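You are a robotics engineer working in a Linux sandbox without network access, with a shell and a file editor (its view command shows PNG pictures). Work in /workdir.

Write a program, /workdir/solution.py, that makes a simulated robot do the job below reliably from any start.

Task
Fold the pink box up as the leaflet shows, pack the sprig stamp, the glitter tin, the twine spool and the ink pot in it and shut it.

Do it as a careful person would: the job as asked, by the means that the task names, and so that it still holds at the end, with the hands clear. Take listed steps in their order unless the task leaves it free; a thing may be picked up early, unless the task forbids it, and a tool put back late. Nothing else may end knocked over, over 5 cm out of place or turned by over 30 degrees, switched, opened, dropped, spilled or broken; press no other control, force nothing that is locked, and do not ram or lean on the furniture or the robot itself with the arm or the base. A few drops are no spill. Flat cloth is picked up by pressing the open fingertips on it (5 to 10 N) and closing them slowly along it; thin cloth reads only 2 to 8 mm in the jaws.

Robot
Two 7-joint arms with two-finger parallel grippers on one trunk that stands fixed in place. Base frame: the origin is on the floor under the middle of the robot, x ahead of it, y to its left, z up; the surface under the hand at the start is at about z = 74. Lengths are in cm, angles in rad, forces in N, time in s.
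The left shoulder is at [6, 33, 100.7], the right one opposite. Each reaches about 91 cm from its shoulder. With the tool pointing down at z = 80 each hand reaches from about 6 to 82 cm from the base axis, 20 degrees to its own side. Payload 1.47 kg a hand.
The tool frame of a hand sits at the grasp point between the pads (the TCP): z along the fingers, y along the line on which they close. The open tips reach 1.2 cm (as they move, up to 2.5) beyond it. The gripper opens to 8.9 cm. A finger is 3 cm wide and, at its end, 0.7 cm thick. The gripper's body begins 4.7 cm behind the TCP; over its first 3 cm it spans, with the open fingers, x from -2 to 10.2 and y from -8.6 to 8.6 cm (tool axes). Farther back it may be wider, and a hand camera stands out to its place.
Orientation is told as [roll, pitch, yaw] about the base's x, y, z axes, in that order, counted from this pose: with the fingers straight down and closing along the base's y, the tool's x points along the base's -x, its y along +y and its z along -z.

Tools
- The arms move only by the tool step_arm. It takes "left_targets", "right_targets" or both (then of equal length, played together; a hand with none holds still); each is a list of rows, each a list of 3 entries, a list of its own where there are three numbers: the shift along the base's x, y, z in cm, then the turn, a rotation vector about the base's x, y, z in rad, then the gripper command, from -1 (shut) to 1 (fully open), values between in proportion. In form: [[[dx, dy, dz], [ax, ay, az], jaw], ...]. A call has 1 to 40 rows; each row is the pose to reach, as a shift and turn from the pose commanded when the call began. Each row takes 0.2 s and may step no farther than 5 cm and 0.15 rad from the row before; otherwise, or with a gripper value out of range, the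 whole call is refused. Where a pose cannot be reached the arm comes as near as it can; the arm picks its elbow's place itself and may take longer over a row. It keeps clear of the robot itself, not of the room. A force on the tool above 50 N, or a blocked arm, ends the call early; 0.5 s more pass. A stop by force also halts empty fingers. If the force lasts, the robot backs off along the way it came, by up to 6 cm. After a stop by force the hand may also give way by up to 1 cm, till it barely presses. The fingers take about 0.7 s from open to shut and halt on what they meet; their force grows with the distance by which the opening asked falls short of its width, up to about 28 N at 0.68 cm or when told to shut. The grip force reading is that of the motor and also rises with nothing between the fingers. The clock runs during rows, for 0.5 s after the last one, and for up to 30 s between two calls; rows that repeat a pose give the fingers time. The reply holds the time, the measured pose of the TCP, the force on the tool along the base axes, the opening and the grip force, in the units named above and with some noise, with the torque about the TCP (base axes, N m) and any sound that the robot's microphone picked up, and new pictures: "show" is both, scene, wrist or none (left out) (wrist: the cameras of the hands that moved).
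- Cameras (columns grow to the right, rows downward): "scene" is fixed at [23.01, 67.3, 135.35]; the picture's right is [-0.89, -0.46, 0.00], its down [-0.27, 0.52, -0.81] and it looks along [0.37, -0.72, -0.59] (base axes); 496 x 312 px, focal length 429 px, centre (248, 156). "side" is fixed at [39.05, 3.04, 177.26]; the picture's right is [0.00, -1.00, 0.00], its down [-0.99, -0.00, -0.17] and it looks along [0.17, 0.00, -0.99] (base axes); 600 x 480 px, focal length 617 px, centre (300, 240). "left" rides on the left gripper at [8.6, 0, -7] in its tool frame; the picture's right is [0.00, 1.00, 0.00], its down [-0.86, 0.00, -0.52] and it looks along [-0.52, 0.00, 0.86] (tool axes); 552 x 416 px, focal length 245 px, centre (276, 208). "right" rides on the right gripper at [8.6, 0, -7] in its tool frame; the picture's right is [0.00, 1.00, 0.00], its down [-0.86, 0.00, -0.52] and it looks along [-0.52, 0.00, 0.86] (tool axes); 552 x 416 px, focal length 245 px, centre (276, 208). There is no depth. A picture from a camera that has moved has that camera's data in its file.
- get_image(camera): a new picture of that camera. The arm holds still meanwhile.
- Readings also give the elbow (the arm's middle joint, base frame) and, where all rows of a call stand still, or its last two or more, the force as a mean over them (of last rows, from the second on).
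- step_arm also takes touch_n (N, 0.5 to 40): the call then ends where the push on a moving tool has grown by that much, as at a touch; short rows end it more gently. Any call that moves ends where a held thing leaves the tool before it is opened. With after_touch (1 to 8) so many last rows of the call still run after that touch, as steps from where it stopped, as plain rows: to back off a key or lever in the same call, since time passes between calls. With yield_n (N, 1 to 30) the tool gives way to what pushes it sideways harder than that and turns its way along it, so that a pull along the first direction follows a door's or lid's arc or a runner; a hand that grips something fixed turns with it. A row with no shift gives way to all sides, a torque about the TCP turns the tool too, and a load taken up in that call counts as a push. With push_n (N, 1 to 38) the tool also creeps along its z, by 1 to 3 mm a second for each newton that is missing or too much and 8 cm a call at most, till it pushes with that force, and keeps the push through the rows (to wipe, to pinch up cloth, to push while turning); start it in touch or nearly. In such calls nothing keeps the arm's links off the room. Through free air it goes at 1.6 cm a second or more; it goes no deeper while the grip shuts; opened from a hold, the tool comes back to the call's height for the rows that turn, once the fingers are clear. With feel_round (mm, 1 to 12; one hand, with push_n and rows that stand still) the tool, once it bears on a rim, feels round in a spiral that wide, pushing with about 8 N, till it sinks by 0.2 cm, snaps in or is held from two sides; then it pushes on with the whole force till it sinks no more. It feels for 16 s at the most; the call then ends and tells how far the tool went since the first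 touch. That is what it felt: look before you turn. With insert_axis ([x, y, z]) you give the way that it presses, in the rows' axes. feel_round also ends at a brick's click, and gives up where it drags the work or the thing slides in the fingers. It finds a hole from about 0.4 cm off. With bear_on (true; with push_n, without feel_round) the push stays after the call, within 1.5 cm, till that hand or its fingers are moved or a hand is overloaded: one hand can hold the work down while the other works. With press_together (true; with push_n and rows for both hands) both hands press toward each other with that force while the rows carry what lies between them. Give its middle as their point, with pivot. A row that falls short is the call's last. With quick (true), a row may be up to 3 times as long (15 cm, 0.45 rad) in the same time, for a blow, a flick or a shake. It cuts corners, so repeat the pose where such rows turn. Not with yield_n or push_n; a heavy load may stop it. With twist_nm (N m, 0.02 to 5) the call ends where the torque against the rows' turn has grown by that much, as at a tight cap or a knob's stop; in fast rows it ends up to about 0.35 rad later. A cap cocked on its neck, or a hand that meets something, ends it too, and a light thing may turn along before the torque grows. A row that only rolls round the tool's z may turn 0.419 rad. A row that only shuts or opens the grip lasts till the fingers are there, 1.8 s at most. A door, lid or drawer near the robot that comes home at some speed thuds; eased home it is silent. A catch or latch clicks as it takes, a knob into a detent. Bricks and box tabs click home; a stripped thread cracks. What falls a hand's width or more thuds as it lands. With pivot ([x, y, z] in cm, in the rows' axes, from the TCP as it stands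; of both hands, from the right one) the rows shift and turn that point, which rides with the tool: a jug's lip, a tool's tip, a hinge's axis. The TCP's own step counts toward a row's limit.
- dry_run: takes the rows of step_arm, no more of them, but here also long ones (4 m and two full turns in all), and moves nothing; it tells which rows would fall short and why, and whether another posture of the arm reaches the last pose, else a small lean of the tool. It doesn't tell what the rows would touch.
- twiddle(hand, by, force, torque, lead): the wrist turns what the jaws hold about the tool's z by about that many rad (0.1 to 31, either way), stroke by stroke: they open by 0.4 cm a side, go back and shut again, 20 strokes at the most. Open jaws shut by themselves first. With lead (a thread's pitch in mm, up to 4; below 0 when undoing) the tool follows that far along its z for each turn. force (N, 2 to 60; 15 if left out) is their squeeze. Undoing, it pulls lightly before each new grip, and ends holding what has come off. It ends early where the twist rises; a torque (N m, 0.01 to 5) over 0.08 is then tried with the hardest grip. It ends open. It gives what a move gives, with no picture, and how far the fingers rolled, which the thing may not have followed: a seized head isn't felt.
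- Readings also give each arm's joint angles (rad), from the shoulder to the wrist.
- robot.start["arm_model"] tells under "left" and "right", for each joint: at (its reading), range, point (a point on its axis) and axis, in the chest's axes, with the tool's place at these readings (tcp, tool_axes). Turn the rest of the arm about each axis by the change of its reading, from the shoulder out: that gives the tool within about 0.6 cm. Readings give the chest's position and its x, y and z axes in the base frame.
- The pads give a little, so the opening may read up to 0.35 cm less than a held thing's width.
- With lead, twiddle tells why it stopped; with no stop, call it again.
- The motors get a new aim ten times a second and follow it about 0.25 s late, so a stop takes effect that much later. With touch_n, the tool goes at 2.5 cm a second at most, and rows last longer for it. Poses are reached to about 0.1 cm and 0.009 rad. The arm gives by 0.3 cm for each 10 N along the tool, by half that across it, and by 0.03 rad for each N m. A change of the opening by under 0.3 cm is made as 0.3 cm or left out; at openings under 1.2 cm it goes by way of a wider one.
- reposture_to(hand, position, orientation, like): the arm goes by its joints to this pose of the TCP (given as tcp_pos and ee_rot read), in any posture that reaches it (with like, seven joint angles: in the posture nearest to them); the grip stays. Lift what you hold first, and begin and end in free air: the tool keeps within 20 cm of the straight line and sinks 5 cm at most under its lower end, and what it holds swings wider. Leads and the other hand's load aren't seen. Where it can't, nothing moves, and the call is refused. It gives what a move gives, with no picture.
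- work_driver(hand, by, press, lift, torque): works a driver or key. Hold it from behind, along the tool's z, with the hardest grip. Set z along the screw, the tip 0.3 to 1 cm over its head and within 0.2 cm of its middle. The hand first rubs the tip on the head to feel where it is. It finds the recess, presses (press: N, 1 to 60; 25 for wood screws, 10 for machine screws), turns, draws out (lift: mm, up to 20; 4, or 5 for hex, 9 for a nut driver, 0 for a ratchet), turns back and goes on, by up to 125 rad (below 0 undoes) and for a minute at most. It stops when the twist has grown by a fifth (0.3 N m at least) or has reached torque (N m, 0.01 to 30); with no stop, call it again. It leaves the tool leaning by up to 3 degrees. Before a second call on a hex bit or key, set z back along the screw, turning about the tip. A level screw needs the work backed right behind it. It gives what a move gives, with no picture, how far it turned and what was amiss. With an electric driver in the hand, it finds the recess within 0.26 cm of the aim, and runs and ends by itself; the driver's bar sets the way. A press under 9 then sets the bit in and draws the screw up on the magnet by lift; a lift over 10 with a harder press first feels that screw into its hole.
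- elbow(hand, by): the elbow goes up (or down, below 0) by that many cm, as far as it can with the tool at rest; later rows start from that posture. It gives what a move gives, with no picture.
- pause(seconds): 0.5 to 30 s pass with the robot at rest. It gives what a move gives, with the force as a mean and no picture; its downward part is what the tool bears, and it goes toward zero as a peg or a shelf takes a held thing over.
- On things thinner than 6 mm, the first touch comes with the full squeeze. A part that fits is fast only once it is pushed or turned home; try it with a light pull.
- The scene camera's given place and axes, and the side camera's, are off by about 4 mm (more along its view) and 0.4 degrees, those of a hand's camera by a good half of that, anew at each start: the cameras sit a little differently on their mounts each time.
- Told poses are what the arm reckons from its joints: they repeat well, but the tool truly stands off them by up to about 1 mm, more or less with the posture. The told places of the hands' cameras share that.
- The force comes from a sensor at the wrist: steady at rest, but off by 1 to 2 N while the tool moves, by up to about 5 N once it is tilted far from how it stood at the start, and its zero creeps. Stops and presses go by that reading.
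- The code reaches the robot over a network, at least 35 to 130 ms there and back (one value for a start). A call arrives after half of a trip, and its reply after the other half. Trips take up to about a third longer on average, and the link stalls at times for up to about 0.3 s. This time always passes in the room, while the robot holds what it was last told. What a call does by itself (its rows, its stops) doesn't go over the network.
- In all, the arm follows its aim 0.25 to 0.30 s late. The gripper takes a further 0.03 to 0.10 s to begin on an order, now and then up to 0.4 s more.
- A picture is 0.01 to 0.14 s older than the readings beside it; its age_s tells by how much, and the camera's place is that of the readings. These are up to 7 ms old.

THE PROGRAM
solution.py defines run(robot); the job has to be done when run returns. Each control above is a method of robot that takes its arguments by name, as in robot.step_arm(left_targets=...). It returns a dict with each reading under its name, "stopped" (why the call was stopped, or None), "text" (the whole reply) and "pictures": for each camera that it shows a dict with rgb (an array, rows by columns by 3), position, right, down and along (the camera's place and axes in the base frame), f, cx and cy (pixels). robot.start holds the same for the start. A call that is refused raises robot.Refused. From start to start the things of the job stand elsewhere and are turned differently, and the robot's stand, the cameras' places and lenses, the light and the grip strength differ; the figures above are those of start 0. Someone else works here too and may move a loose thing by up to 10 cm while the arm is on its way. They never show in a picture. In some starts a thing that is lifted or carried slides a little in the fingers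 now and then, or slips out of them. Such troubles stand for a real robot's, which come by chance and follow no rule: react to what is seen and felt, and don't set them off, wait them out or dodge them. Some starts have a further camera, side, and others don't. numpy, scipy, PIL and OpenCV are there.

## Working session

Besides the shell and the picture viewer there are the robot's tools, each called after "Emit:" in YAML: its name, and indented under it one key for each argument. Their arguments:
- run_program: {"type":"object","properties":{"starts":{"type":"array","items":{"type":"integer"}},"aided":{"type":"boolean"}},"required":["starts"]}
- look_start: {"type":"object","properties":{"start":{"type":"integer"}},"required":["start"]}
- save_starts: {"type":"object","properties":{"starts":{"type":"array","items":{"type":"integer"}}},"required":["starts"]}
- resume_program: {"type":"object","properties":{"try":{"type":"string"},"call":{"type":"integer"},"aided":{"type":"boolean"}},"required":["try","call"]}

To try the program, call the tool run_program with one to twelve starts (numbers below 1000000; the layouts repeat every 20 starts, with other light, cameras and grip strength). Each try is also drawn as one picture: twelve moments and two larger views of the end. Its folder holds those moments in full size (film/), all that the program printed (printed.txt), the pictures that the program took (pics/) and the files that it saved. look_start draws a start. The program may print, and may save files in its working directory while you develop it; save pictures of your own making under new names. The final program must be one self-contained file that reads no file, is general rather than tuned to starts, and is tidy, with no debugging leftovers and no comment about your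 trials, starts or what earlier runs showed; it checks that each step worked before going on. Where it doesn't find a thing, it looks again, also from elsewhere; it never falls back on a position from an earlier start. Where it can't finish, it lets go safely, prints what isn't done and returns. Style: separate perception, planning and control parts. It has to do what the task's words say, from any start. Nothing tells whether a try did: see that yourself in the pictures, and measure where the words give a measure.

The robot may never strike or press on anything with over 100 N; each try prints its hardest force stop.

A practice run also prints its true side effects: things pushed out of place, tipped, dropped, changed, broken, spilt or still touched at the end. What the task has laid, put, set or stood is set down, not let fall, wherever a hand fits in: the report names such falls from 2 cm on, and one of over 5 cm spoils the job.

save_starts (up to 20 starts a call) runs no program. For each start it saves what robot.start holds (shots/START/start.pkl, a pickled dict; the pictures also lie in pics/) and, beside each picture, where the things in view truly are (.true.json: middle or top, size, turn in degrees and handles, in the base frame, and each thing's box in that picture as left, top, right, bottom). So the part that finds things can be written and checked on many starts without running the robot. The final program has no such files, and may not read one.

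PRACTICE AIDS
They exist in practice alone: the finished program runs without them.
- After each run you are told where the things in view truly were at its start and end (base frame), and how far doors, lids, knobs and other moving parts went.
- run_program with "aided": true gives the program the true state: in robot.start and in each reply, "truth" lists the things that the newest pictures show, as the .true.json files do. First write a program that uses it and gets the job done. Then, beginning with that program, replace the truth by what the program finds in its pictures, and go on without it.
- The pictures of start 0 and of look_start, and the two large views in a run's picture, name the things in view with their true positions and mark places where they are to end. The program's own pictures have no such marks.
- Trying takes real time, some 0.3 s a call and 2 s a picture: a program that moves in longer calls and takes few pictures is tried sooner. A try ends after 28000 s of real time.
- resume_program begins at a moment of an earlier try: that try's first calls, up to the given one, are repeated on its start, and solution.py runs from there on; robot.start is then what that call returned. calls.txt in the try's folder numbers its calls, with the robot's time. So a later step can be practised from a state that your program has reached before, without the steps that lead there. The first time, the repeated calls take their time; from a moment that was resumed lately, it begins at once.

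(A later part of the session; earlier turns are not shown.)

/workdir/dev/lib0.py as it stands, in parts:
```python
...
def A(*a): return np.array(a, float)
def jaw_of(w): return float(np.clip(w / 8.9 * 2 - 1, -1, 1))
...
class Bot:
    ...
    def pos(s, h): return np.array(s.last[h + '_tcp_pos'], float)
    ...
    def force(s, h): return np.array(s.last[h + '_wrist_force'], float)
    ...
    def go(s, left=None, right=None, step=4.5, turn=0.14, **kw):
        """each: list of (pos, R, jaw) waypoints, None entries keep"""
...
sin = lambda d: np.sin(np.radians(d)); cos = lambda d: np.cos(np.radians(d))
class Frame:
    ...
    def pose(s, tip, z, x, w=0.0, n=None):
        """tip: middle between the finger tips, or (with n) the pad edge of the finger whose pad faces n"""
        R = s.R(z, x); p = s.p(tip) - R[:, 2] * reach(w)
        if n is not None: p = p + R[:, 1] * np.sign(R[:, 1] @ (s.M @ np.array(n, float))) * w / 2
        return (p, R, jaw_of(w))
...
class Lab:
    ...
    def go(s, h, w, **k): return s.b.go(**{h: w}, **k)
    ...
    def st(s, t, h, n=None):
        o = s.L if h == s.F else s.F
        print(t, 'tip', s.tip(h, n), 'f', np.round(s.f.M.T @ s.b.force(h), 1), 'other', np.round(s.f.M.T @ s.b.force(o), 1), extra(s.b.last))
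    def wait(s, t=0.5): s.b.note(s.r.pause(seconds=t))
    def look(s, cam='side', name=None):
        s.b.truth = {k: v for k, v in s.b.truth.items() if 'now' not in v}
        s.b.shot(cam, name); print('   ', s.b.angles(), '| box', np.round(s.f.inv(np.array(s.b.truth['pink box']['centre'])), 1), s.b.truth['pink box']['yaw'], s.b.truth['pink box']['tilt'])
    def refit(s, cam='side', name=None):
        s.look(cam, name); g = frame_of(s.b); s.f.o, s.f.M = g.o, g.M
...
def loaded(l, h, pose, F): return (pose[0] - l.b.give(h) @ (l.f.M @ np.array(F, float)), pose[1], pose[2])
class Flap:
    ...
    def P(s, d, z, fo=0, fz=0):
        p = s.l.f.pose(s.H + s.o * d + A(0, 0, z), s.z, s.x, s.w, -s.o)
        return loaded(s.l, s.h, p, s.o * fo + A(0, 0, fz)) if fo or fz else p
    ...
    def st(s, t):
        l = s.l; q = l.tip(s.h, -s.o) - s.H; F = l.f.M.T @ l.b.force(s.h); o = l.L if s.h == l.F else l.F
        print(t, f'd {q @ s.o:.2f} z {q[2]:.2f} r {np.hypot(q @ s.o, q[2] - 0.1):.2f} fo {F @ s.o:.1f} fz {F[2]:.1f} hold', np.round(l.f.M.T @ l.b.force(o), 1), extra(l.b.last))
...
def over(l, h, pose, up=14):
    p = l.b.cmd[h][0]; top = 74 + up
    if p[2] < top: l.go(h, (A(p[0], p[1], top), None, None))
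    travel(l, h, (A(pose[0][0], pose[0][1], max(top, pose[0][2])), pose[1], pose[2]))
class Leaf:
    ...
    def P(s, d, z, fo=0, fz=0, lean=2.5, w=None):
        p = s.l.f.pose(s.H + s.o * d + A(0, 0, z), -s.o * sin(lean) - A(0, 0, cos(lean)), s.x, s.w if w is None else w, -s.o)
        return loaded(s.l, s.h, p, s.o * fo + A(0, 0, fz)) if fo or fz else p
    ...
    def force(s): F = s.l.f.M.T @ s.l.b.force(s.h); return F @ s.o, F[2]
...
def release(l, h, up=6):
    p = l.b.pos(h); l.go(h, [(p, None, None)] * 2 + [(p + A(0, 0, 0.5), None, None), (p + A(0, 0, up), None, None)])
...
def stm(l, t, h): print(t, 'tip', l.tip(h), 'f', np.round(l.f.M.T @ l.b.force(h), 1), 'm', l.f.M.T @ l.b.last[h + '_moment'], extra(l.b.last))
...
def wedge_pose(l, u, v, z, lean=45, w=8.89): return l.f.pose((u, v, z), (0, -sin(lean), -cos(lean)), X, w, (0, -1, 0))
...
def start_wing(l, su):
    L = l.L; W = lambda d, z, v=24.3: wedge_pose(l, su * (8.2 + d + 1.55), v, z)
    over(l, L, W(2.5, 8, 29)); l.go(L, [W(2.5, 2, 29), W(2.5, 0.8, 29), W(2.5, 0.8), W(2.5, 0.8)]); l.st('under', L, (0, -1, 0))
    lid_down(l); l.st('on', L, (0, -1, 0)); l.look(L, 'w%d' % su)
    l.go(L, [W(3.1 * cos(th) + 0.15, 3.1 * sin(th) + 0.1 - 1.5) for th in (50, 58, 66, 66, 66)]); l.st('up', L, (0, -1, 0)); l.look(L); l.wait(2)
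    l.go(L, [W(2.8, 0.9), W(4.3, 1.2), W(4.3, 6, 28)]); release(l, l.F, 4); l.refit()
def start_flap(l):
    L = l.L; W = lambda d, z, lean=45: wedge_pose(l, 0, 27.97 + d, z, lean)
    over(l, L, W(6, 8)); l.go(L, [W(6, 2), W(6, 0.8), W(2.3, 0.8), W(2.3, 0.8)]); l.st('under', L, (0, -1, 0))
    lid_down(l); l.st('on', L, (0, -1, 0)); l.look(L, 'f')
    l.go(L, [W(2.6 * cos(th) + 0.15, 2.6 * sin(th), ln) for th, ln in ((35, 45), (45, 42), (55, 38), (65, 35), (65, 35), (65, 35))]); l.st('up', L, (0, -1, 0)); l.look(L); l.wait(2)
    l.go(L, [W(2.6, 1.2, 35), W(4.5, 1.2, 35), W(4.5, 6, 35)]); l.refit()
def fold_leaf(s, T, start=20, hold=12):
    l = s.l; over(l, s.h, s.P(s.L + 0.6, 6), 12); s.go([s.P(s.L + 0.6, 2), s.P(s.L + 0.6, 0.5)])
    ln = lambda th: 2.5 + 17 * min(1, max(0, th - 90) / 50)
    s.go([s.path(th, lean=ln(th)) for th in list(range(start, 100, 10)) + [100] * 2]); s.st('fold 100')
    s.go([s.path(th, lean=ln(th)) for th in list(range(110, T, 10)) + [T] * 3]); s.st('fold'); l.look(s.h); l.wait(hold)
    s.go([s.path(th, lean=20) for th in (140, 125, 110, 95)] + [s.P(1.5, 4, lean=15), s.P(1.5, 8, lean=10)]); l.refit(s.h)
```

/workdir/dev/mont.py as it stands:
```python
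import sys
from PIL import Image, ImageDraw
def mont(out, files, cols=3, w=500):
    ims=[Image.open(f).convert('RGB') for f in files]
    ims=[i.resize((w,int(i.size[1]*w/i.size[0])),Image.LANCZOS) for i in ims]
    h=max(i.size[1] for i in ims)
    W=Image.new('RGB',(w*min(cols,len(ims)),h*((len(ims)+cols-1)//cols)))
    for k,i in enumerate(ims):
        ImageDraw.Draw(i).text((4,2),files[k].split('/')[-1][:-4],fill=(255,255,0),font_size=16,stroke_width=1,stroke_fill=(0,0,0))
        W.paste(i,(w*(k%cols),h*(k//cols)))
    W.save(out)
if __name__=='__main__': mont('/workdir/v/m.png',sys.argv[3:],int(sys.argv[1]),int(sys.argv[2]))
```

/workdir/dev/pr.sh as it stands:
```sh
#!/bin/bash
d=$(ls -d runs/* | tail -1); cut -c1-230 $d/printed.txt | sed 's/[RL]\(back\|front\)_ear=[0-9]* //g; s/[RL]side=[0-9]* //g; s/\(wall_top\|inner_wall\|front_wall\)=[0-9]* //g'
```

```bash
cd /workdir; dev/pr.sh | head -40
```

```text
    | box [-0.  -0.   0.2] 175.0 0
hold tip [-0.    3.97  0.3 ] f [ 0.4 -0.6 11.8] other [-0.1  0.1  0. ] 
    | box [-0.  -0.   0.1] 175.0 0
edge d 23.48 z 0.01 fo 3.5 fz 2.9 other [ 0.4 -0.4 11.8] 
lifted d 20.76 z 10.49 fo -0.1 fz -0.2 other [ 0.1 -0.9 12.1] 
    | box [0.  0.  0.1] 175.0 0
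    lid_flap=1 | box [0.  0.  0.1] 175.0 0
    lid_flap=1 | box [0.  0.  0.1] 175.0 0
under tip [-12.28  24.35   0.79] f [-0.1  0.2  0.8] other [-0.1 -0.7  0.5] 
lid down tip [-0.02 17.94  0.44] f [-4.  -3.3 24.4] other [-0.2  0.4  0.9] 
on tip [-12.32  24.37   0.81] f [-0.2  0.4  0.9] other [-4.  -3.3 24.4] 
    lid_flap=1 | box [ 0.1 -0.2  0.1] 175.0 0
up tip [-11.13  24.43   1.47] f [-0.5  0.2  0.7] other [-4.  -3.2 24.3] 
    lid_flap=1 | box [ 0.1 -0.2  0.2] 175.0 0
    lid_flap=1 | box [ 0.1 -0.2  0.2] 175.0 0
under tip [12.23 24.49  0.73] f [-0.3  0.4  0.6] other [-0.1 -0.9  0.6] 
lid down tip [-0.   17.98  0.43] f [-1.9 -0.3 22.8] other [-0.3  0.   0.6] 
on tip [12.21 24.37  0.8 ] f [-0.3  0.   0.6] other [-1.9 -0.3 22.8] 
    lid_flap=1 | box [-0.   0.   0.1] 175.0 0
up tip [11.09 24.41  1.49] f [-0.2 -0.3  0.5] other [-1.9 -0.3 22.8] 
    lid_flap=1 | box [-0.   0.   0.1] 175.0 0
    lid_flap=1 | box [-0.  -0.1  0.2] 175.0 0
under tip [ 0.01 30.38  0.78] f [-0.3  0.5  0.8] other [-0.2 -0.7  0.5] 
lid down tip [-0.04 18.01  0.43] f [-1.8 -0.6 23.1] other [-0.3  0.4  0.4] 
on tip [-0.02 30.38  0.8 ] f [-0.3  0.4  0.4] other [-1.8 -0.6 23.1] 
    | box [-0.  -0.   0.1] 175.0 0
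up tip [-0.03 29.33  2.4 ] f [-0.5  0.1  0.4] other [-1.8 -0.1 22.9] 
    | box [-0.  -0.   0.1] 175.0 0
    | box [-0.  -0.   0.1] 175.0 0
fold 100 d -0.20 z 2.86 fo 0.1 fz 0.1 other [-1.9 -0.2 23. ] 
fold d -2.41 z 1.07 fo -0.2 fz -0.1 other [-1.9 -0.3 23. ] 
    | box [-0.   0.1  0.1] 175.0 0
    | box [-0.   0.1  0.2] 175.0 0
fold 100 d -0.27 z 2.78 fo 0.3 fz -0.6 other [-1.8 -0.3 22.9] 
fold d -2.45 z 1.25 fo 0.2 fz -0.6 other [-1.8 -0.2 22.9] 
    | box [-0.   0.1  0.2] 175.0 0
    | box [-0.   0.1  0.2] 175.0 0
fold 100 d -0.36 z 2.79 fo -0.2 fz -0.1 other [-1.8 -0.2 23.3] 
fold d -2.50 z 1.35 fo -0.2 fz 0.2 other [-1.7 -0.5 23.2] 
    | box [-0.   0.1  0.2] 175.0 0
```

```bash
cd /workdir; cat >> dev/lib0.py <<'E'
def rock_pose(l, a, w, z=1.8):
    d = A(-7.82 - 8.17, z - 0.15); q = A(8.17, 0.15) + A(d[0] * cos(a) + d[1] * sin(a), -d[0] * sin(a) + d[1] * cos(a))
    return l.f.pose((0, q[0], q[1]), (0, -sin(a), -cos(a)), X, 1.0)[:2] + (jaw_of(w),)
def float_lid(l, top=28):
    F = l.F; P = lambda *a, **k: rock_pose(l, *a, **k)
    over(l, F, P(0, 3, 8)); l.go(F, [P(0, 3, 8), P(0, 3, 4), P(0, 3), P(0, 1.6), P(0, 1.6)] + [P(0, 0.6)] * 4); stm(l, 'grip %.2f %.1f' % (l.b.last[F + '_opening'], l.b.last[F + '_grasp_force']), F)
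    l.go(F, [P(a, 0.6) for a in list(range(4, top, 4)) + [top] * 3]); stm(l, 'rocked', F); l.look(); l.wait(3)
    l.go(F, [P(a, 0.6) for a in list(range(top - 4, 0, -4)) + [0] * 2] + [P(0, 3)] * 3 + [P(0, 3, 8)]); l.refit()
E
cat > dev/e17.py <<'E'
def run(robot):
    l = Lab(robot); b, f, F, L, go = l.b, l.f, l.F, l.L, l.go
    l.refit()
    over(l, L, wedge_pose(l, -12, 33, 12))
    float_lid(l)
    if b.truth['pink box back wall']['now'] < 5: return
    over(l, F, f.pose((0, 18, 8), (0, sin(35), -cos(35)), X))
    for su in (-1, 1): start_wing(l, su)
    start_flap(l)
    fold_leaf(Leaf(l, L, (0, 27.97), (0, 1), 3.7, X, 4), 163)
    for su in (-1, 1): fold_leaf(Leaf(l, L, (su * 8.2, 23.8), (su, 0), 3.7, (0, 1, 0), 5), 158)
    release(l, F, 8); l.look()
E
cat dev/lib0.py dev/e17.py > solution.py
```

```text
(no output)
```

Emit:
resume_program:
  try: "036_start1"
  call: 165
  aided: true

```text
start 1: the program crashed; ended at 329 s after 10 calls; force stops 0; side effects: none; picture: runs/039_start1/film.png
truly, at the start (base frame, cm): pink box middle [50.2, 6.5, 74.1], turned 174.0 degrees; sprig stamp middle [46.7, -33.4, 75.1], turned 28.0 degrees; pink box inside top [50.2, 6.4, 74.3], turned 174.0 degrees; glitter tin middle [70.8, 35.1, 75.0], turned -50.0 degrees; twine spool middle [65.7, -11.8, 75.0], turned -30.0 degrees; ink pot middle [83.6, 27.0, 75.0], turned -155.0 degrees; pink box left lid wing middle [57.9, -15.0, 74.1], turned to 0.0 degrees (shut 90.0, open 0.0); pink box lid flap middle [47.1, -23.1, 74.1], turned to 0.0 degrees (shut 90.0, open 0.0); pink box lid middle [48.1, -13.7, 74.1], turned to 0.0 degrees (shut 90.0, open 0.0); pink box right front ear middle [40.5, 18.3, 74.1], turned to -0.0 degrees (shut 90.0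, open 0.0); pink box inner wall middle [51.9, 22.0, 74.1], turned to 0.0 degrees (shut 90.0, open 0.0); pink box left back ear middle [60.0, -4.9, 74.1], turned to 0.0 degrees (shut 90.0, open 0.0); pink box wall top middle [51.6, 19.5, 74.1], turned to -0.0 degrees (shut 90.0, open 0.0); pink box front wall middle [51.3, 16.9, 74.1], turned to -0.0 degrees (shut 90.0, open 0.0); pink box back wall middle [49.1, -3.8, 74.1], turned to -0.0 degrees (shut 90.0, open 0.0); pink box right lid wing middle [38.2, -12.9, 74.1], turned to 0.0 degrees (shut 90.0, open 0.0)
truly, at the end (base frame, cm): pink box middle [49.7, 6.3, 74.1], turned 175.0 degrees; sprig stamp middle [46.7, -33.4, 75.1], turned 28.0 degrees; pink box inside top [49.7, 6.2, 74.3], turned 175.0 degrees; glitter tin middle [70.8, 35.1, 75.0], turned -50.0 degrees; twine spool middle [65.7, -11.8, 75.0], turned -30.0 degrees; ink pot middle [83.6, 27.0, 75.0], turned -155.0 degrees; pink box wall top middle [50.4, 14.2, 78.7], turned to 88.5 degrees (shut 90.0, open 0.0); pink box inner wall middle [50.3, 13.8, 76.5], turned to 90.6 degrees (shut 90.0, open 0.0); pink box front wall middle [50.4, 14.5, 76.4], turned to 89.4 degrees (shut 90.0, open 0.0); pink box right front ear middle [44.5, 14.7, 76.4], turned to 89.6 degrees (shut 90.0, open 0.0); pink box right side middle [41.0, 7.1, 76.4], turned to 89.1 degrees (shut 90.0, open 0.0); pink box left side middle [58.3, 5.6, 76.4], turned to 89.1 degrees (shut 90.0, open 0.0); pink box right back ear middle [42.9, -0.9, 76.4], turned to 89.8 degrees (shut 90.0, open 0.0); pink box left back ear middle [55.1, -2.0, 76.4], turned to 89.4 degrees (shut 90.0, open 0.0); pink box right lid wing middle [38.0, -13.3, 74.4], turned to 0.1 degrees (shut 90.0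, open 0.0); pink box lid flap middle [47.1, -23.3, 74.5], turned to 0.0 degrees (shut 90.0, open 0.0)
truly, parts that move: pink box left lid wing turns from 90 (shut) to 0 (open) degrees: 0 at the start, 0 to 0 on the way, 0 at the end; pink box lid flap turns from 90 (shut) to 0 (open) degrees: 0 at the start, 0 to 0 on the way, 0 at the end; pink box lid turns from 90 (shut) to 0 (open) degrees: 0 at the start, 0 to 0.1 on the way, 0.1 at the end; pink box right front ear turns from 90 (shut) to 0 (open) degrees: -0 at the start, -0 to 90 on the way, 89.6 at the end; pink box inner wall turns from 90 (shut) to 0 (open) degrees: 0 at the start, 0 to 90.6 on the way, 90.6 at the end; pink box left back ear turns from 90 (shut) to 0 (open) degrees: 0 at the start, 0 to 89.4 on the way, 89.4 at the end; pink box wall top turns from 90 (shut) to 0 (open) degrees: -0 at the start, -0 to 90.3 on the way, 88.5 at the end; pink box front wall turns from 90 (shut) to 0 (open) degrees: -0 at the start, -0 to 90.5 on the way, 89.4 at the end
    wall_top=90 inner_wall=89 front_wall=89 Rfront_ear=90 Lfront_ear=90 Rside=89 Lside=89 | box [-0.  -0.   0.2] 175.0 0
grip 0.97 8.6 tip [-0.03 -7.83  1.82] f [ 0.2 -1.1  0.4] m [-0.18 -0.1  -0.03] 
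rocked tip [-0.02 -5.12  9.17] f [ 0.1 -1.3  1.7] m [-0.41 -0.06 -0.06] 
    wall_top=90 inner_wall=90 front_wall=90 Rfront_ear=90 Lfront_ear=90 Rside=89 Lside=89 Rback_ear=90 Lback_ear=89 back_wall=15 | box [0.  1.3 4.3] 175.0 25
    wall_top=88 inner_wall=91 front_wall=89 Rfront_ear=90 Lfront_ear=90 Rside=89 Lside=89 Rback_ear=90 Lback_ear=89 | box [0.  0.1 0.1] 175.0 0
Traceback (most recent call last):
  File "solution.py", line 391, in run
    if b.truth['pink box back wall']['now'] < 5: return
       ~~~~~~~^^^^^^^^^^^^^^^^^^^^^^
KeyError: 'pink box back wall'
```

```bash
cd /workdir; dev/pr.sh | head -24
```

```text
    | box [-0.  -0.   0.2] 175.0 0
grip 0.97 8.6 tip [-0.03 -7.83  1.82] f [ 0.2 -1.1  0.4] m [-0.18 -0.1  -0.03] 
rocked tip [-0.02 -5.12  9.17] f [ 0.1 -1.3  1.7] m [-0.41 -0.06 -0.06] 
    back_wall=15 | box [0.  1.3 4.3] 175.0 25
    | box [0.  0.1 0.1] 175.0 0
Traceback (most recent call last):
  File "solution.py", line 391, in run
    if b.truth['pink box back wall']['now'] < 5: return
       ~~~~~~~^^^^^^^^^^^^^^^^^^^^^^
KeyError: 'pink box back wall'
```

```bash
cd /workdir; python3 - <<'E'
s=open('dev/lib0.py').read()
i=s.index('def rock_pose')
t=s[i:].replace('0.6)','0.25)').replace('top=28','top=38')
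open('dev/lib0.py','w').write(s[:i]+t)
s=open('dev/e17.py').read().replace("    if b.truth['pink box back wall']['now'] < 5: return\n","    print('flap z', b.truth.get('pink box lid flap', {}).get('centre'))\n    if b.truth['pink box lid flap']['centre'][2] < 76: return\n")
open('dev/e17.py','w').write(s)
E
cat dev/lib0.py dev/e17.py > solution.py
```

```text
(no output)
```

Emit:
resume_program:
  try: "036_start1"
  call: 165
  aided: true

```text
start 1: the program ran to its end; ended at 463 s after 72 calls; force stops 0; side effects: none; picture: runs/040_start1/film.png
truly, at the start (base frame, cm): pink box middle [50.2, 6.5, 74.1], turned 174.0 degrees; sprig stamp middle [46.7, -33.4, 75.1], turned 28.0 degrees; pink box inside top [50.2, 6.4, 74.3], turned 174.0 degrees; glitter tin middle [70.8, 35.1, 75.0], turned -50.0 degrees; twine spool middle [65.7, -11.8, 75.0], turned -30.0 degrees; ink pot middle [83.6, 27.0, 75.0], turned -155.0 degrees; pink box left lid wing middle [57.9, -15.0, 74.1], turned to 0.0 degrees (shut 90.0, open 0.0); pink box lid flap middle [47.1, -23.1, 74.1], turned to 0.0 degrees (shut 90.0, open 0.0); pink box lid middle [48.1, -13.7, 74.1], turned to 0.0 degrees (shut 90.0, open 0.0); pink box right front ear middle [40.5, 18.3, 74.1], turned to -0.0 degrees (shut 90.0, open 0.0); pink box inner wall middle [51.9, 22.0, 74.1], turned to 0.0 degrees (shut 90.0, open 0.0); pink box left back ear middle [60.0, -4.9, 74.1], turned to 0.0 degrees (shut 90.0, open 0.0); pink box wall top middle [51.6, 19.5, 74.1], turned to -0.0 degrees (shut 90.0, open 0.0); pink box front wall middle [51.3, 16.9, 74.1], turned to -0.0 degrees (shut 90.0, open 0.0); pink box back wall middle [49.1, -3.8, 74.1], turned to -0.0 degrees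 (shut 90.0, open 0.0); pink box right lid wing middle [38.2, -12.9, 74.1], turned to 0.0 degrees (shut 90.0, open 0.0)
truly, at the end (base frame, cm): pink box middle [50.0, 6.7, 74.1], turned 176.0 degrees; sprig stamp middle [46.7, -33.4, 75.1], turned 28.0 degrees; pink box inside top [50.0, 6.5, 74.3], turned 176.0 degrees; glitter tin middle [70.8, 35.1, 75.0], turned -50.0 degrees; twine spool middle [65.7, -11.8, 75.0], turned -30.0 degrees; ink pot middle [83.6, 27.0, 75.0], turned -155.0 degrees; pink box left lid wing middle [56.6, -14.1, 77.8], turned to 90.0 degrees (shut 90.0, open 0.0); pink box lid middle [48.4, -13.5, 76.1], turned to -0.4 degrees (shut 90.0, open 0.0); pink box lid flap middle [47.9, -20.6, 79.1], turned to 93.8 degrees (shut 90.0, open 0.0); pink box right lid wing middle [40.3, -12.8, 77.8], turned to 92.0 degrees (shut 90.0, open 0.0); pink box back wall middle [49.2, -3.7, 74.5], turned to 9.4 degrees (shut 90.0, open 0.0); pink box right back ear middle [43.3, -0.7, 76.4], turned to 89.7 degrees (shut 90.0, open 0.0); pink box left back ear middle [55.5, -1.6, 76.4], turned to 89.4 degrees (shut 90.0, open 0.0); pink box right side middle [41.3, 7.3, 76.4], turned to 89.0 degrees (shut 90.0, open 0.0); pink box left side middle [58.7, 6.0, 76.4], turned to 89.0 degrees (shut 90.0, open 0.0); pink box wall top middle [50.6, 14.5, 78.7], turned to 88.0 degrees (shut 90.0, open 0.0)
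truly, parts that move: pink box left lid wing turns from 90 (shut) to 0 (open) degrees: 0 at the start, 0 to 150.7 on the way, 90 at the end; pink box lid flap turns from 90 (shut) to 0 (open) degrees: 0 at the start, 0 to 156.7 on the way, 93.8 at the end; pink box lid turns from 90 (shut) to 0 (open) degrees: 0 at the start, -0.7 to 0.1 on the way, -0.4 at the end; pink box right front ear turns from 90 (shut) to 0 (open) degrees: -0 at the start, -0 to 90 on the way, 89.6 at the end; pink box inner wall turns from 90 (shut) to 0 (open) degrees: 0 at the start, 0 to 91.1 on the way, 91.1 at the end; pink box left back ear turns from 90 (shut) to 0 (open) degrees: 0 at the start, 0 to 89.4 on the way, 89.4 at the end; pink box wall top turns from 90 (shut) to 0 (open) degrees: -0 at the start, -0 to 90.3 on the way, 88 at the end; pink box front wall turns from 90 (shut) to 0 (open) degrees: -0 at the start, -0 to 90.5 on the way, 89.4 at the end
back_wall=9 Rback_ear=90 Lback_ear=89 Rlid_wing=30 Rside=89 Lside=89 inner_wall=91 | box [-0.2  0.   1.4] 176.0 9
up tip [11.43 24.55  1.46] f [ 3.7  2.1 -3.6] other [-0.3  0.1 22.9] 
    Llid_wing=62 back_wall=9 Rback_ear=90 Lback_ear=89 Rlid_wing=30 Rside=89 Lside=89 inner_wall=91 | box [-0.2  0.   1.4] 176.0 9
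    back_wall=10 Llid_wing=33 Rlid_wing=30 Lback_ear=89 Rback_ear=90 Lside=89 Rside=89 inner_wall=91 | box [-0.2 -0.1  0.1] 176.0 0
under tip [ 0.03 30.4   0.81] f [-0.3  0.2  0.5] other [-0.1 -0.8  0.6] 
lid down tip [ 0.03 18.11  0.44] f [-1.4  1.2 22.4] other [-0.8  0.9 -3.3] 
on tip [ 0.02 30.37  0.73] f [-0.8  0.9 -3.3] other [-1.4  1.2 22.4] 
    lid_flap=26 back_wall=9 Rback_ear=90 Lback_ear=89 Rlid_wing=30 Llid_wing=33 Rside=89 Lside=89 inner_wall=91 | box [0.1 0.1 1.4] 176.0 9
up tip [ 0.05 29.4   2.46] f [-1.1  3.6 -1.5] other [-1.5  1.3 22.4] 
    lid_flap=60 back_wall=9 Rback_ear=90 Lback_ear=89 Rlid_wing=30 Llid_wing=33 Rside=89 Lside=89 inner_wall=91 | box [0.1 0.1 1.4] 176.0 9
    back_wall=9 lid_flap=32 Rback_ear=90 Lback_ear=89 Rlid_wing=30 Llid_wing=33 Rside=89 Lside=89 inner_wall=91 | box [0.1 0.1 1.4] 176.0 9
fold 100 d 0.03 z 2.86 fo 2.3 fz -0.3 other [-1.7  0.8 22.8] 
fold d -2.42 z 1.31 fo 1.1 fz 3.6 other [-1.3  1.3 22.3] 
    lid_flap=156 back_wall=9 Rback_ear=90 Lback_ear=89 Rlid_wing=30 Llid_wing=33 Rside=89 Lside=89 inner_wall=91 | box [0.  0.1 1.4] 176.0 9
    back_wall=9 lid_flap=94 Rback_ear=90 Lback_ear=89 Rlid_wing=30 Llid_wing=33 Rside=89 Lside=89 inner_wall=91 | box [0.  0.1 1.4] 176.0 9
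fold 100 d -0.11 z 2.89 fo 4.8 fz 0.8 other [-1.2  1.2 22.4] 
fold d -2.45 z 1.51 fo 2.1 fz 3.9 other [-1.1  1.2 22.3] 
    Rlid_wing=153 lid_flap=94 back_wall=9 Rback_ear=90 Lback_ear=89 Llid_wing=33 Rside=89 Lside=89 inner_wall=91 | box [0.  0.1 1.4] 176.0 9
    back_wall=9 Rlid_wing=92 Rback_ear=90 Lback_ear=89 Llid_wing=33 lid_flap=94 Rside=89 Lside=89 inner_wall=91 | box [0.  0.1 1.4] 176.0 9
fold 100 d -0.03 z 3.01 fo 3.9 fz 0.3 other [-1.5  0.9 22.9] 
fold d -2.28 z 1.63 fo 1.5 fz 4.3 other [-1.4  0.9 22.8] 
    Llid_wing=149 lid_flap=94 back_wall=9 Rlid_wing=92 Rback_ear=90 Lback_ear=89 Rside=89 Lside=89 inner_wall=91 | box [0.  0.1 1.4] 176.0 9
    back_wall=9 Rlid_wing=92 Llid_wing=90 Rback_ear=90 Lback_ear=89 lid_flap=94 Rside=89 Lside=89 inner_wall=91 | box [0.  0.1 1.4] 176.0 9
    Llid_wing=90 lid_flap=94 Rlid_wing=92 back_wall=9 Lback_ear=89 Rback_ear=90 Rside=89 Lside=89 wall_top=88 | box [-0.  -0.1  0.1] 176.0 0
```

```bash
cd /workdir; dev/pr.sh | head -24
```

```text
    | box [-0.  -0.   0.2] 175.0 0
grip 0.97 20.1 tip [ 0.03 -7.83  1.84] f [ 0.2 -1.   0.1] m [-0.16 -0.01  0.01] 
rocked tip [ 0.05 -3.36 11.32] f [ 0.1 -0.7  1.9] m [-0.53 -0.03 -0.04] 
    back_wall=29 | box [0.1 2.  5.4] 175.0 36
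    | box [0.1 0.1 0.1] 175.0 0
flap z [47.4, -23.1, 77.5]
under tip [-12.24  24.45   0.83] f [-0.2  0.4  0.4] other [ 0.  -0.8  0.3] 
lid down tip [ 0.02 18.06  0.42] f [-1.7 -0.6 23.3] other [-1.9  3.2 -5.1] 
on tip [-12.39  24.45   0.72] f [-1.9  3.2 -5.1] other [-1.7 -0.6 23.3] 
    Rlid_wing=37 back_wall=9 | box [ 0.3 -0.1  1.4] 175.0 9
up tip [-11.62  24.46   1.48] f [-6.7  3.6  0.6] other [-1.5 -0.2 22.9] 
    Rlid_wing=57 back_wall=9 | box [ 0.3 -0.1  1.4] 175.0 9
    back_wall=9 Rlid_wing=30 | box [ 0.3 -0.2  0.1] 175.0 0
under tip [12.23 24.44  0.78] f [-0.1  0.3  0.5] other [ 0.  -0.8  0.5] 
lid down tip [ 0.14 18.03  0.43] f [-0.3 -0.1 23. ] other [ 1.5  2.9 -5.3] 
on tip [12.32 24.51  0.65] f [ 1.5  2.9 -5.3] other [-0.3 -0.1 23. ] 
    Llid_wing=39 back_wall=9 Rlid_wing=30 | box [-0.2  0.   1.4] 176.0 9
up tip [11.43 24.55  1.46] f [ 3.7  2.1 -3.6] other [-0.3  0.1 22.9] 
    Llid_wing=62 back_wall=9 Rlid_wing=30 | box [-0.2  0.   1.4] 176.0 9
    back_wall=10 Llid_wing=33 Rlid_wing=30 | box [-0.2 -0.1  0.1] 176.0 0
under tip [ 0.03 30.4   0.81] f [-0.3  0.2  0.5] other [-0.1 -0.8  0.6] 
lid down tip [ 0.03 18.11  0.44] f [-1.4  1.2 22.4] other [-0.8  0.9 -3.3] 
on tip [ 0.02 30.37  0.73] f [-0.8  0.9 -3.3] other [-1.4  1.2 22.4] 
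    lid_flap=26 back_wall=9 Rlid_wing=30 Llid_wing=33 | box [0.1 0.1 1.4] 176.0 9
```

```bash
cd /workdir
tail -2 runs/040_start1/calls.txt
cat >> dev/lib0.py <<'E'
def lid_pt(be, ga, s, off=0.15):
    t = be + ga
    return A(8.17, 0.15) + 4.5 * A(cos(be), sin(be)) + s * A(cos(t), sin(t)) + off * A(sin(t), -cos(t))
def pinch_front(l, w=0.25):
    F = l.F; P = lambda *a, **k: rock_pose(l, *a, **k)
    over(l, F, P(0, 3, 8)); l.go(F, [P(0, 3, 8), P(0, 3, 4), P(0, 3), P(0, 1.6), P(0, 1.6)] + [P(0, w)] * 4)
def unpinch(l):
    P = lambda *a, **k: rock_pose(l, *a, **k)
    l.go(l.F, [P(0, 3)] * 3 + [P(0, 3, 8)])
def back_wall(l):
    L = l.L; pinch_front(l)
    W = lambda be, ln, s=13.6: wedge_pose(l, 0, *lid_pt(be, 0, s), ln)
    over(l, L, wedge_pose(l, 0, 31, 9)); l.go(L, [wedge_pose(l, 0, 31, 0.9), wedge_pose(l, 0, 26.4, 0.9)])
    for seg in (range(6, 50, 5), range(50, 96, 5)):
        l.go(L, [W(be, 45) for be in list(seg) + [seg[-1]] * 2]); l.st('back %d' % seg[-1], L, (0, -1, 0)); l.look()
    l.wait(12)
    l.go(L, [W(be, 45) for be in range(85, 40, -8)] + [W(42, 45, 17.5)]); l.look(); unpinch(l); l.refit()
def lid_pose(l, be, ga, s, ln):
    t = be + ga; m = A(sin(t), -cos(t)); n = A(cos(ln), -sin(ln)); up = A(sin(ln), cos(ln))
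    h = max(-(sg * k * n + z * up) @ m for sg in (-1, 1) for k, z in ((0.7, 0), (1.37, 0.85)))
    q = lid_pt(be, ga, s, 0.15 + h)
    return l.f.pose((0, q[0], q[1]), (0, -sin(ln), -cos(ln)), X, 0)
E
cat > dev/e18.py <<'E'
def run(robot):
    l = Lab(robot); b, f, F, L, go = l.b, l.f, l.F, l.L, l.go
    l.refit(); back_wall(l)
    z = (0, sin(30), -cos(30)); P = lambda k, N=0: loaded(l, F, f.pose((0, -7.5, k), z, X), (0, 0, N))
    go(F, [P(9), P(9), P(9), P(6.5), P(5.8), P(5.4), P(5.1, 3), P(5.1, 8), P(5.1, 8)]); l.st('guard', F)
    go(L, [lid_pose(l, 40, 0, 17.5, 50)] * 4 + [lid_pose(l, 42, 0, 13, 50)])
    ln = lambda t: np.interp(t, (50, 100, 170), (50, 40, 25))
    for seg in ([(be, 0) for be in range(50, 91, 5)], [(90, g) for g in range(5, 46, 5)], [(90, g) for g in (50, 55, 60, 65)], [(90, 70), (90, 74)], [(90, 77)], [(90, 80)], [(90, 83)], [(90, 87)], [(90, 90)], [(90, 93)]):
        go(L, [lid_pose(l, be, g, 13 if g < 30 else 12.5, ln(be + g)) for be, g in seg + seg[-1:] * 2]); l.st(str(seg[-1]), L); l.look(F if seg[-1][1] > 60 else 'side', 'g%d' % seg[-1][1])
        if abs(b.force(L)[2]) > 12: break
    l.wait(12); release(l, F, 5); release(l, L, 8); l.look(L); l.wait(10); l.look(L, 'end')
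E
cat dev/lib0.py dev/e18.py > solution.py
```

```text
236 463.1 s step_arm
237 463.2 s get_image
```

Emit:
resume_program:
  try: "040_start1"
  call: 236
  aided: true

```text
start 1: the program ran to its end; ended at 554 s after 40 calls; force stops 0; side effects: kit box flap is still touched; picture: runs/041_start1/film.png
truly, at the start (base frame, cm): pink box middle [50.2, 6.5, 74.1], turned 174.0 degrees; sprig stamp middle [46.7, -33.4, 75.1], turned 28.0 degrees; pink box inside top [50.2, 6.4, 74.3], turned 174.0 degrees; glitter tin middle [70.8, 35.1, 75.0], turned -50.0 degrees; twine spool middle [65.7, -11.8, 75.0], turned -30.0 degrees; ink pot middle [83.6, 27.0, 75.0], turned -155.0 degrees; pink box left lid wing middle [57.9, -15.0, 74.1], turned to 0.0 degrees (shut 90.0, open 0.0); pink box lid flap middle [47.1, -23.1, 74.1], turned to 0.0 degrees (shut 90.0, open 0.0); pink box lid middle [48.1, -13.7, 74.1], turned to 0.0 degrees (shut 90.0, open 0.0); pink box right front ear middle [40.5, 18.3, 74.1], turned to -0.0 degrees (shut 90.0, open 0.0); pink box inner wall middle [51.9, 22.0, 74.1], turned to 0.0 degrees (shut 90.0, open 0.0); pink box left back ear middle [60.0, -4.9, 74.1], turned to 0.0 degrees (shut 90.0, open 0.0); pink box wall top middle [51.6, 19.5, 74.1], turned to -0.0 degrees (shut 90.0, open 0.0); pink box front wall middle [51.3, 16.9, 74.1], turned to -0.0 degrees (shut 90.0, open 0.0); pink box back wall middle [49.1, -3.8, 74.1], turned to -0.0 degrees (shut 90.0, open 0.0); pink box right lid wing middle [38.2, -12.9, 74.1], turned to 0.0 degrees (shut 90.0, open 0.0)
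truly, at the end (base frame, cm): pink box middle [50.1, 6.7, 74.1], turned 176.0 degrees; sprig stamp middle [46.7, -33.4, 75.1], turned 28.0 degrees; glitter tin middle [70.8, 35.1, 75.0], turned -50.0 degrees; twine spool middle [65.7, -11.8, 75.0], turned -30.0 degrees; ink pot middle [83.6, 27.0, 75.0], turned -155.0 degrees; pink box lid flap middle [50.4, 11.2, 86.0], turned to 93.7 degrees (shut 90.0, open 0.0); pink box wall top middle [50.7, 14.6, 78.7], turned to 86.5 degrees (shut 90.0, open 0.0); pink box lid middle [49.9, 4.1, 83.1], turned to 63.1 degrees (shut 90.0, open 0.0); pink box front wall middle [50.7, 14.9, 76.4], turned to 89.3 degrees (shut 90.0, open 0.0); pink box inner wall middle [50.6, 14.2, 76.5], turned to 92.6 degrees (shut 90.0, open 0.0); pink box right front ear middle [44.8, 15.0, 76.5], turned to 89.6 degrees (shut 90.0, open 0.0); pink box right lid wing middle [41.9, 5.9, 81.9], turned to 91.2 degrees (shut 90.0, open 0.0); pink box right side middle [41.4, 7.4, 76.4], turned to 88.9 degrees (shut 90.0, open 0.0); pink box left side middle [58.8, 6.1, 76.4], turned to 88.9 degrees (shut 90.0, open 0.0); pink box back wall middle [49.5, -1.7, 76.4], turned to 81.0 degrees (shut 90.0, open 0.0); pink box right back ear middle [43.4, -0.7, 76.4], turned to 88.8 degrees (shut 90.0, open 0.0)
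truly, parts that move: pink box left lid wing turns from 90 (shut) to 0 (open) degrees: 0 at the start, 0 to 150.7 on the way, 90 at the end; pink box lid flap turns from 90 (shut) to 0 (open) degrees: 0 at the start, 0 to 156.7 on the way, 93.7 at the end; pink box lid turns from 90 (shut) to 0 (open) degrees: 0 at the start, -0.7 to 86 on the way, 63.1 at the end; pink box right front ear turns from 90 (shut) to 0 (open) degrees: -0 at the start, -0 to 90 on the way, 89.6 at the end; pink box inner wall turns from 90 (shut) to 0 (open) degrees: 0 at the start, 0 to 92.7 on the way, 92.6 at the end; pink box left back ear turns from 90 (shut) to 0 (open) degrees: 0 at the start, 0 to 89.4 on the way, 89.4 at the end; pink box wall top turns from 90 (shut) to 0 (open) degrees: -0 at the start, -0 to 90.3 on the way, 86.5 at the end; pink box front wall turns from 90 (shut) to 0 (open) degrees: -0 at the start, -0 to 90.5 on the way, 89.3 at the end
ear=90 Lfront_ear=90 Rside=89 Lside=89 Rlid_wing=92 | box [-0.  -0.   0.2] 176.0 0
    lid_flap=94 wall_top=86 inner_wall=93 front_wall=89 Rfront_ear=90 Lfront_ear=90 Rlid_wing=92 Llid_wing=90 Rside=89 | box [-0.  -0.   0.1] 176.0 0
guard tip [-0.05 -7.52  4.98] f [-0.5 -1.6  7. ] other [-0.4  0.1  0.3] 
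(90, 0) tip [-0.13  8.83 17.69] f [-0.2  0.4  0.2] other [-0.5 -1.9  8.1] 
    wall_top=86 lid_flap=94 front_wall=89 inner_wall=93 Rfront_ear=90 lid=6 Lfront_ear=90 Rlid_wing=92 Llid_wing=90 Rside=89 | box [-0.  -0.   0.2] 176.0 0
(90, 45) tip [-0.03 -0.41 13.8 ] f [0.3 0.7 0.6] other [-0.6 -1.7  8.3] 
    wall_top=86 front_wall=89 inner_wall=93 lid_flap=94 lid=44 Rfront_ear=90 Lfront_ear=90 Rlid_wing=92 Llid_wing=90 Rside=89 | box [ 0.1 -0.   0.2] 176.0 0
(90, 65) tip [-0.07 -3.05 10.1 ] f [-0.3  0.7  0.5] other [-0.4 -1.4  8. ] 
    wall_top=86 lid_flap=94 front_wall=89 inner_wall=93 lid=64 Rfront_ear=90 Lfront_ear=90 Rlid_wing=92 Llid_wing=90 Rside=89 | box [-0.  -0.   0.2] 176.0 0
(90, 74) tip [-0.08 -3.77  8.41] f [-0.8  0.1  0.6] other [-0.6 -1.9  8.2] 
    lid_flap=105 wall_top=86 front_wall=89 inner_wall=93 lid=73 Rfront_ear=90 Lfront_ear=90 Rlid_wing=92 Llid_wing=90 Rside=89 | box [ 0.1 -0.   0.1] 176.0 0
(90, 77) tip [-0.05 -3.97  7.86] f [-0.6  0.1  2.1] other [-0.6 -1.9  7.9] 
    lid_flap=107 wall_top=86 front_wall=89 inner_wall=93 lid=76 Rfront_ear=90 Lfront_ear=90 Rlid_wing=92 Llid_wing=90 Rside=89 | box [ 0.1 -0.   0.1] 176.0 0
(90, 80) tip [-0.04 -4.05  7.24] f [-0.8  2.5  3.4] other [-0.3 -1.9  7.6] 
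    lid_flap=113 wall_top=86 front_wall=89 inner_wall=93 lid=78 Rfront_ear=90 Lfront_ear=90 Rlid_wing=92 Llid_wing=90 Rside=89 | box [ 0.1 -0.   0.1] 176.0 0
(90, 83) tip [-0.04 -4.12  6.88] f [-1.5  4.1  7. ] other [-0.  -1.8  7. ] 
    wall_top=86 lid_flap=121 front_wall=89 inner_wall=93 lid=80 Rfront_ear=90 Lfront_ear=90 Rlid_wing=92 Llid_wing=90 Rside=89 | box [ 0.1 -0.   0.1] 176.0 0
(90, 87) tip [ 0.   -4.29  6.66] f [-3.2  8.2 15.6] other [ 0.3 -3.9  6.5] 
    wall_top=86 lid_flap=128 front_wall=89 inner_wall=93 lid=81 Rfront_ear=90 Lfront_ear=90 Rlid_wing=92 Llid_wing=90 Rside=89 | box [ 0.1 -0.1  0.1] 176.0 0
    lid_flap=94 wall_top=86 lid=63 front_wall=89 inner_wall=93 Rfront_ear=90 Rlid_wing=92 Llid_wing=90 Rside=89 Lside=89 back_wall=81 | box [ 0.1 -0.1  0.1] 176.0 0
    lid_flap=94 wall_top=86 lid=63 front_wall=89 inner_wall=93 Rfront_ear=90 Rlid_wing=91 Llid_wing=90 Rside=89 Lside=89 back_wall=81 | box [ 0.1 -0.   0.1] 176.0 0
```

```bash
cd /workdir; dev/pr.sh
```

```text
    Llid_wing=90 lid_flap=94 Rlid_wing=92 back_wall=9 | box [-0.  -0.   0.1] 176.0 0
back 46 tip [-0.07 20.84 13.12] f [-0.9  0.9  0.1] other [-0.1 -2.2  1. ] 
    lid_flap=94 lid=11 Rlid_wing=92 Llid_wing=90 | box [0.1 0.1 0.3] 176.0 1
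back 95 tip [-0.05  6.72 18.17] f [-0.7  0.9  0.4] other [-0.2 -1.9  1. ] 
    lid_flap=94 lid=11 Rlid_wing=92 | box [0.  0.1 0.2] 176.0 1
    lid_flap=94 Rlid_wing=92 | box [-0.  -0.   0.2] 176.0 0
    lid_flap=94 Rlid_wing=92 Llid_wing=90 | box [-0.  -0.   0.1] 176.0 0
guard tip [-0.05 -7.52  4.98] f [-0.5 -1.6  7. ] other [-0.4  0.1  0.3] 
(90, 0) tip [-0.13  8.83 17.69] f [-0.2  0.4  0.2] other [-0.5 -1.9  8.1] 
    lid_flap=94 lid=6 Rlid_wing=92 Llid_wing=90 | box [-0.  -0.   0.2] 176.0 0
(90, 45) tip [-0.03 -0.41 13.8 ] f [0.3 0.7 0.6] other [-0.6 -1.7  8.3] 
    lid_flap=94 lid=44 Rlid_wing=92 Llid_wing=90 | box [ 0.1 -0.   0.2] 176.0 0
(90, 65) tip [-0.07 -3.05 10.1 ] f [-0.3  0.7  0.5] other [-0.4 -1.4  8. ] 
    lid_flap=94 lid=64 Rlid_wing=92 Llid_wing=90 | box [-0.  -0.   0.2] 176.0 0
(90, 74) tip [-0.08 -3.77  8.41] f [-0.8  0.1  0.6] other [-0.6 -1.9  8.2] 
    lid_flap=105 lid=73 Rlid_wing=92 Llid_wing=90 | box [ 0.1 -0.   0.1] 176.0 0
(90, 77) tip [-0.05 -3.97  7.86] f [-0.6  0.1  2.1] other [-0.6 -1.9  7.9] 
    lid_flap=107 lid=76 Rlid_wing=92 Llid_wing=90 | box [ 0.1 -0.   0.1] 176.0 0
(90, 80) tip [-0.04 -4.05  7.24] f [-0.8  2.5  3.4] other [-0.3 -1.9  7.6] 
    lid_flap=113 lid=78 Rlid_wing=92 Llid_wing=90 | box [ 0.1 -0.   0.1] 176.0 0
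(90, 83) tip [-0.04 -4.12  6.88] f [-1.5  4.1  7. ] other [-0.  -1.8  7. ] 
    lid_flap=121 lid=80 Rlid_wing=92 Llid_wing=90 | box [ 0.1 -0.   0.1] 176.0 0
(90, 87) tip [ 0.   -4.29  6.66] f [-3.2  8.2 15.6] other [ 0.3 -3.9  6.5] 
    lid_flap=128 lid=81 Rlid_wing=92 Llid_wing=90 | box [ 0.1 -0.1  0.1] 176.0 0
    lid_flap=94 lid=63 Rlid_wing=92 Llid_wing=90 back_wall=81 | box [ 0.1 -0.1  0.1] 176.0 0
    lid_flap=94 lid=63 Rlid_wing=91 Llid_wing=90 back_wall=81 | box [ 0.1 -0.   0.1] 176.0 0
```

```bash
cd /workdir; python3 dev/mont.py 3 552 runs/041_start1/{g65,g74,g80,g87,end}.png runs/041_start1/film/11*.png; cut -c1-60 runs/041_start1/calls.txt | tail -30 | tr '\n' ';'
```

```text
247 487.0 s get_image;248 499.7 s pause;249 501.8 s step_arm;250 501.9 s get_image;251 503.8 s step_arm;252 504.0 s get_image;253 507.1 s step_arm;254 509.2 s step_arm;255 512.1 s step_arm;256 512.3 s get_image;257 515.4 s step_arm;258 515.5 s get_image;259 517.6 s step_arm;260 517.7 s get_image;261 519.4 s step_arm;262 519.5 s get_image;263 520.9 s step_arm;264 521.1 s get_image;265 522.5 s step_arm;266 522.6 s get_image;267 524.1 s step_arm;268 524.2 s get_image;269 525.7 s step_arm;270 525.8 s get_image;271 538.6 s pause;272 540.1 s step_arm;273 542.6 s step_arm;274 542.8 s get_image;275 553.5 s pause;276 553.6 s get_image;
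```

View /workdir/v/m.png

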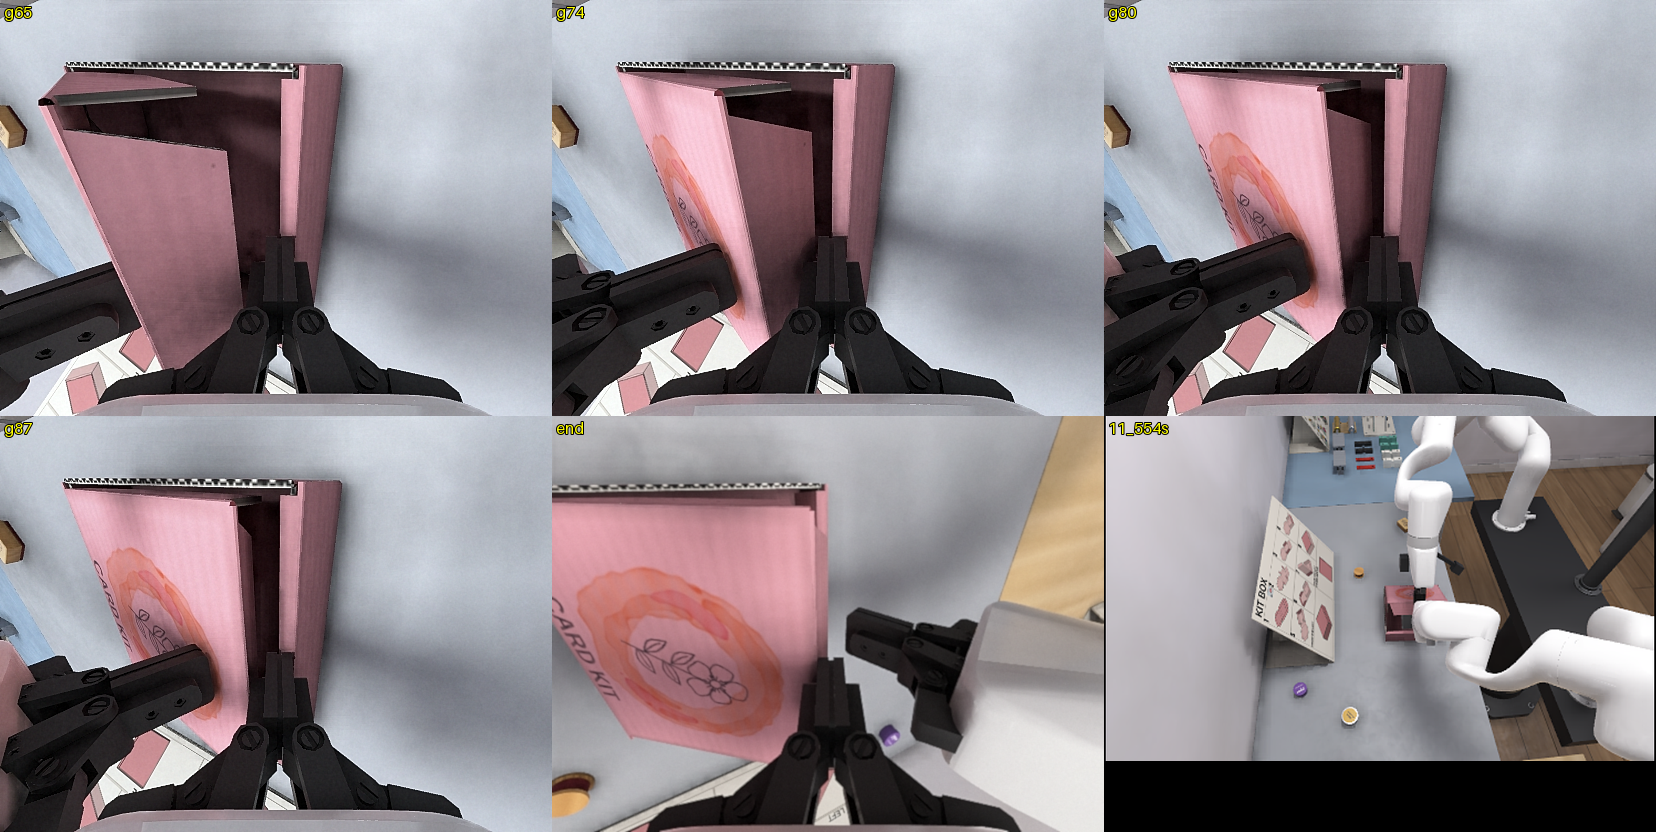

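```bash
cd /workdir; cat > dev/e18.py <<'E'
def run(robot):
    l = Lab(robot); b, f, F, L, go = l.b, l.f, l.F, l.L, l.go
    l.refit(F)
    z = (0, sin(30), -cos(30)); P = lambda v, k: f.pose((0, v, k), z, X)
    p = b.pos(F); go(F, [(p, None, None), P(-7.6, 5.5), P(-8.5, 5.7), P(-11.5, 6), P(-13, 6)]); l.look(F); l.st('off', L)
    for g in (83, 86, 88, 90, 91.5, 93, 94.5, 96):
        go(L, [lid_pose(l, 90, g, 12.5, 25)] * 3); l.st(str(g), L); l.look(F, 'g%d' % g)
        if abs(b.force(L)[2]) > 20: break
    l.wait(12); l.look(F); release(l, L, 6); l.look(F, 'off'); l.wait(15); l.look(F, 'end'); l.look()
E
cat dev/lib0.py dev/e18.py > solution.py
```

```text
(no output)
```

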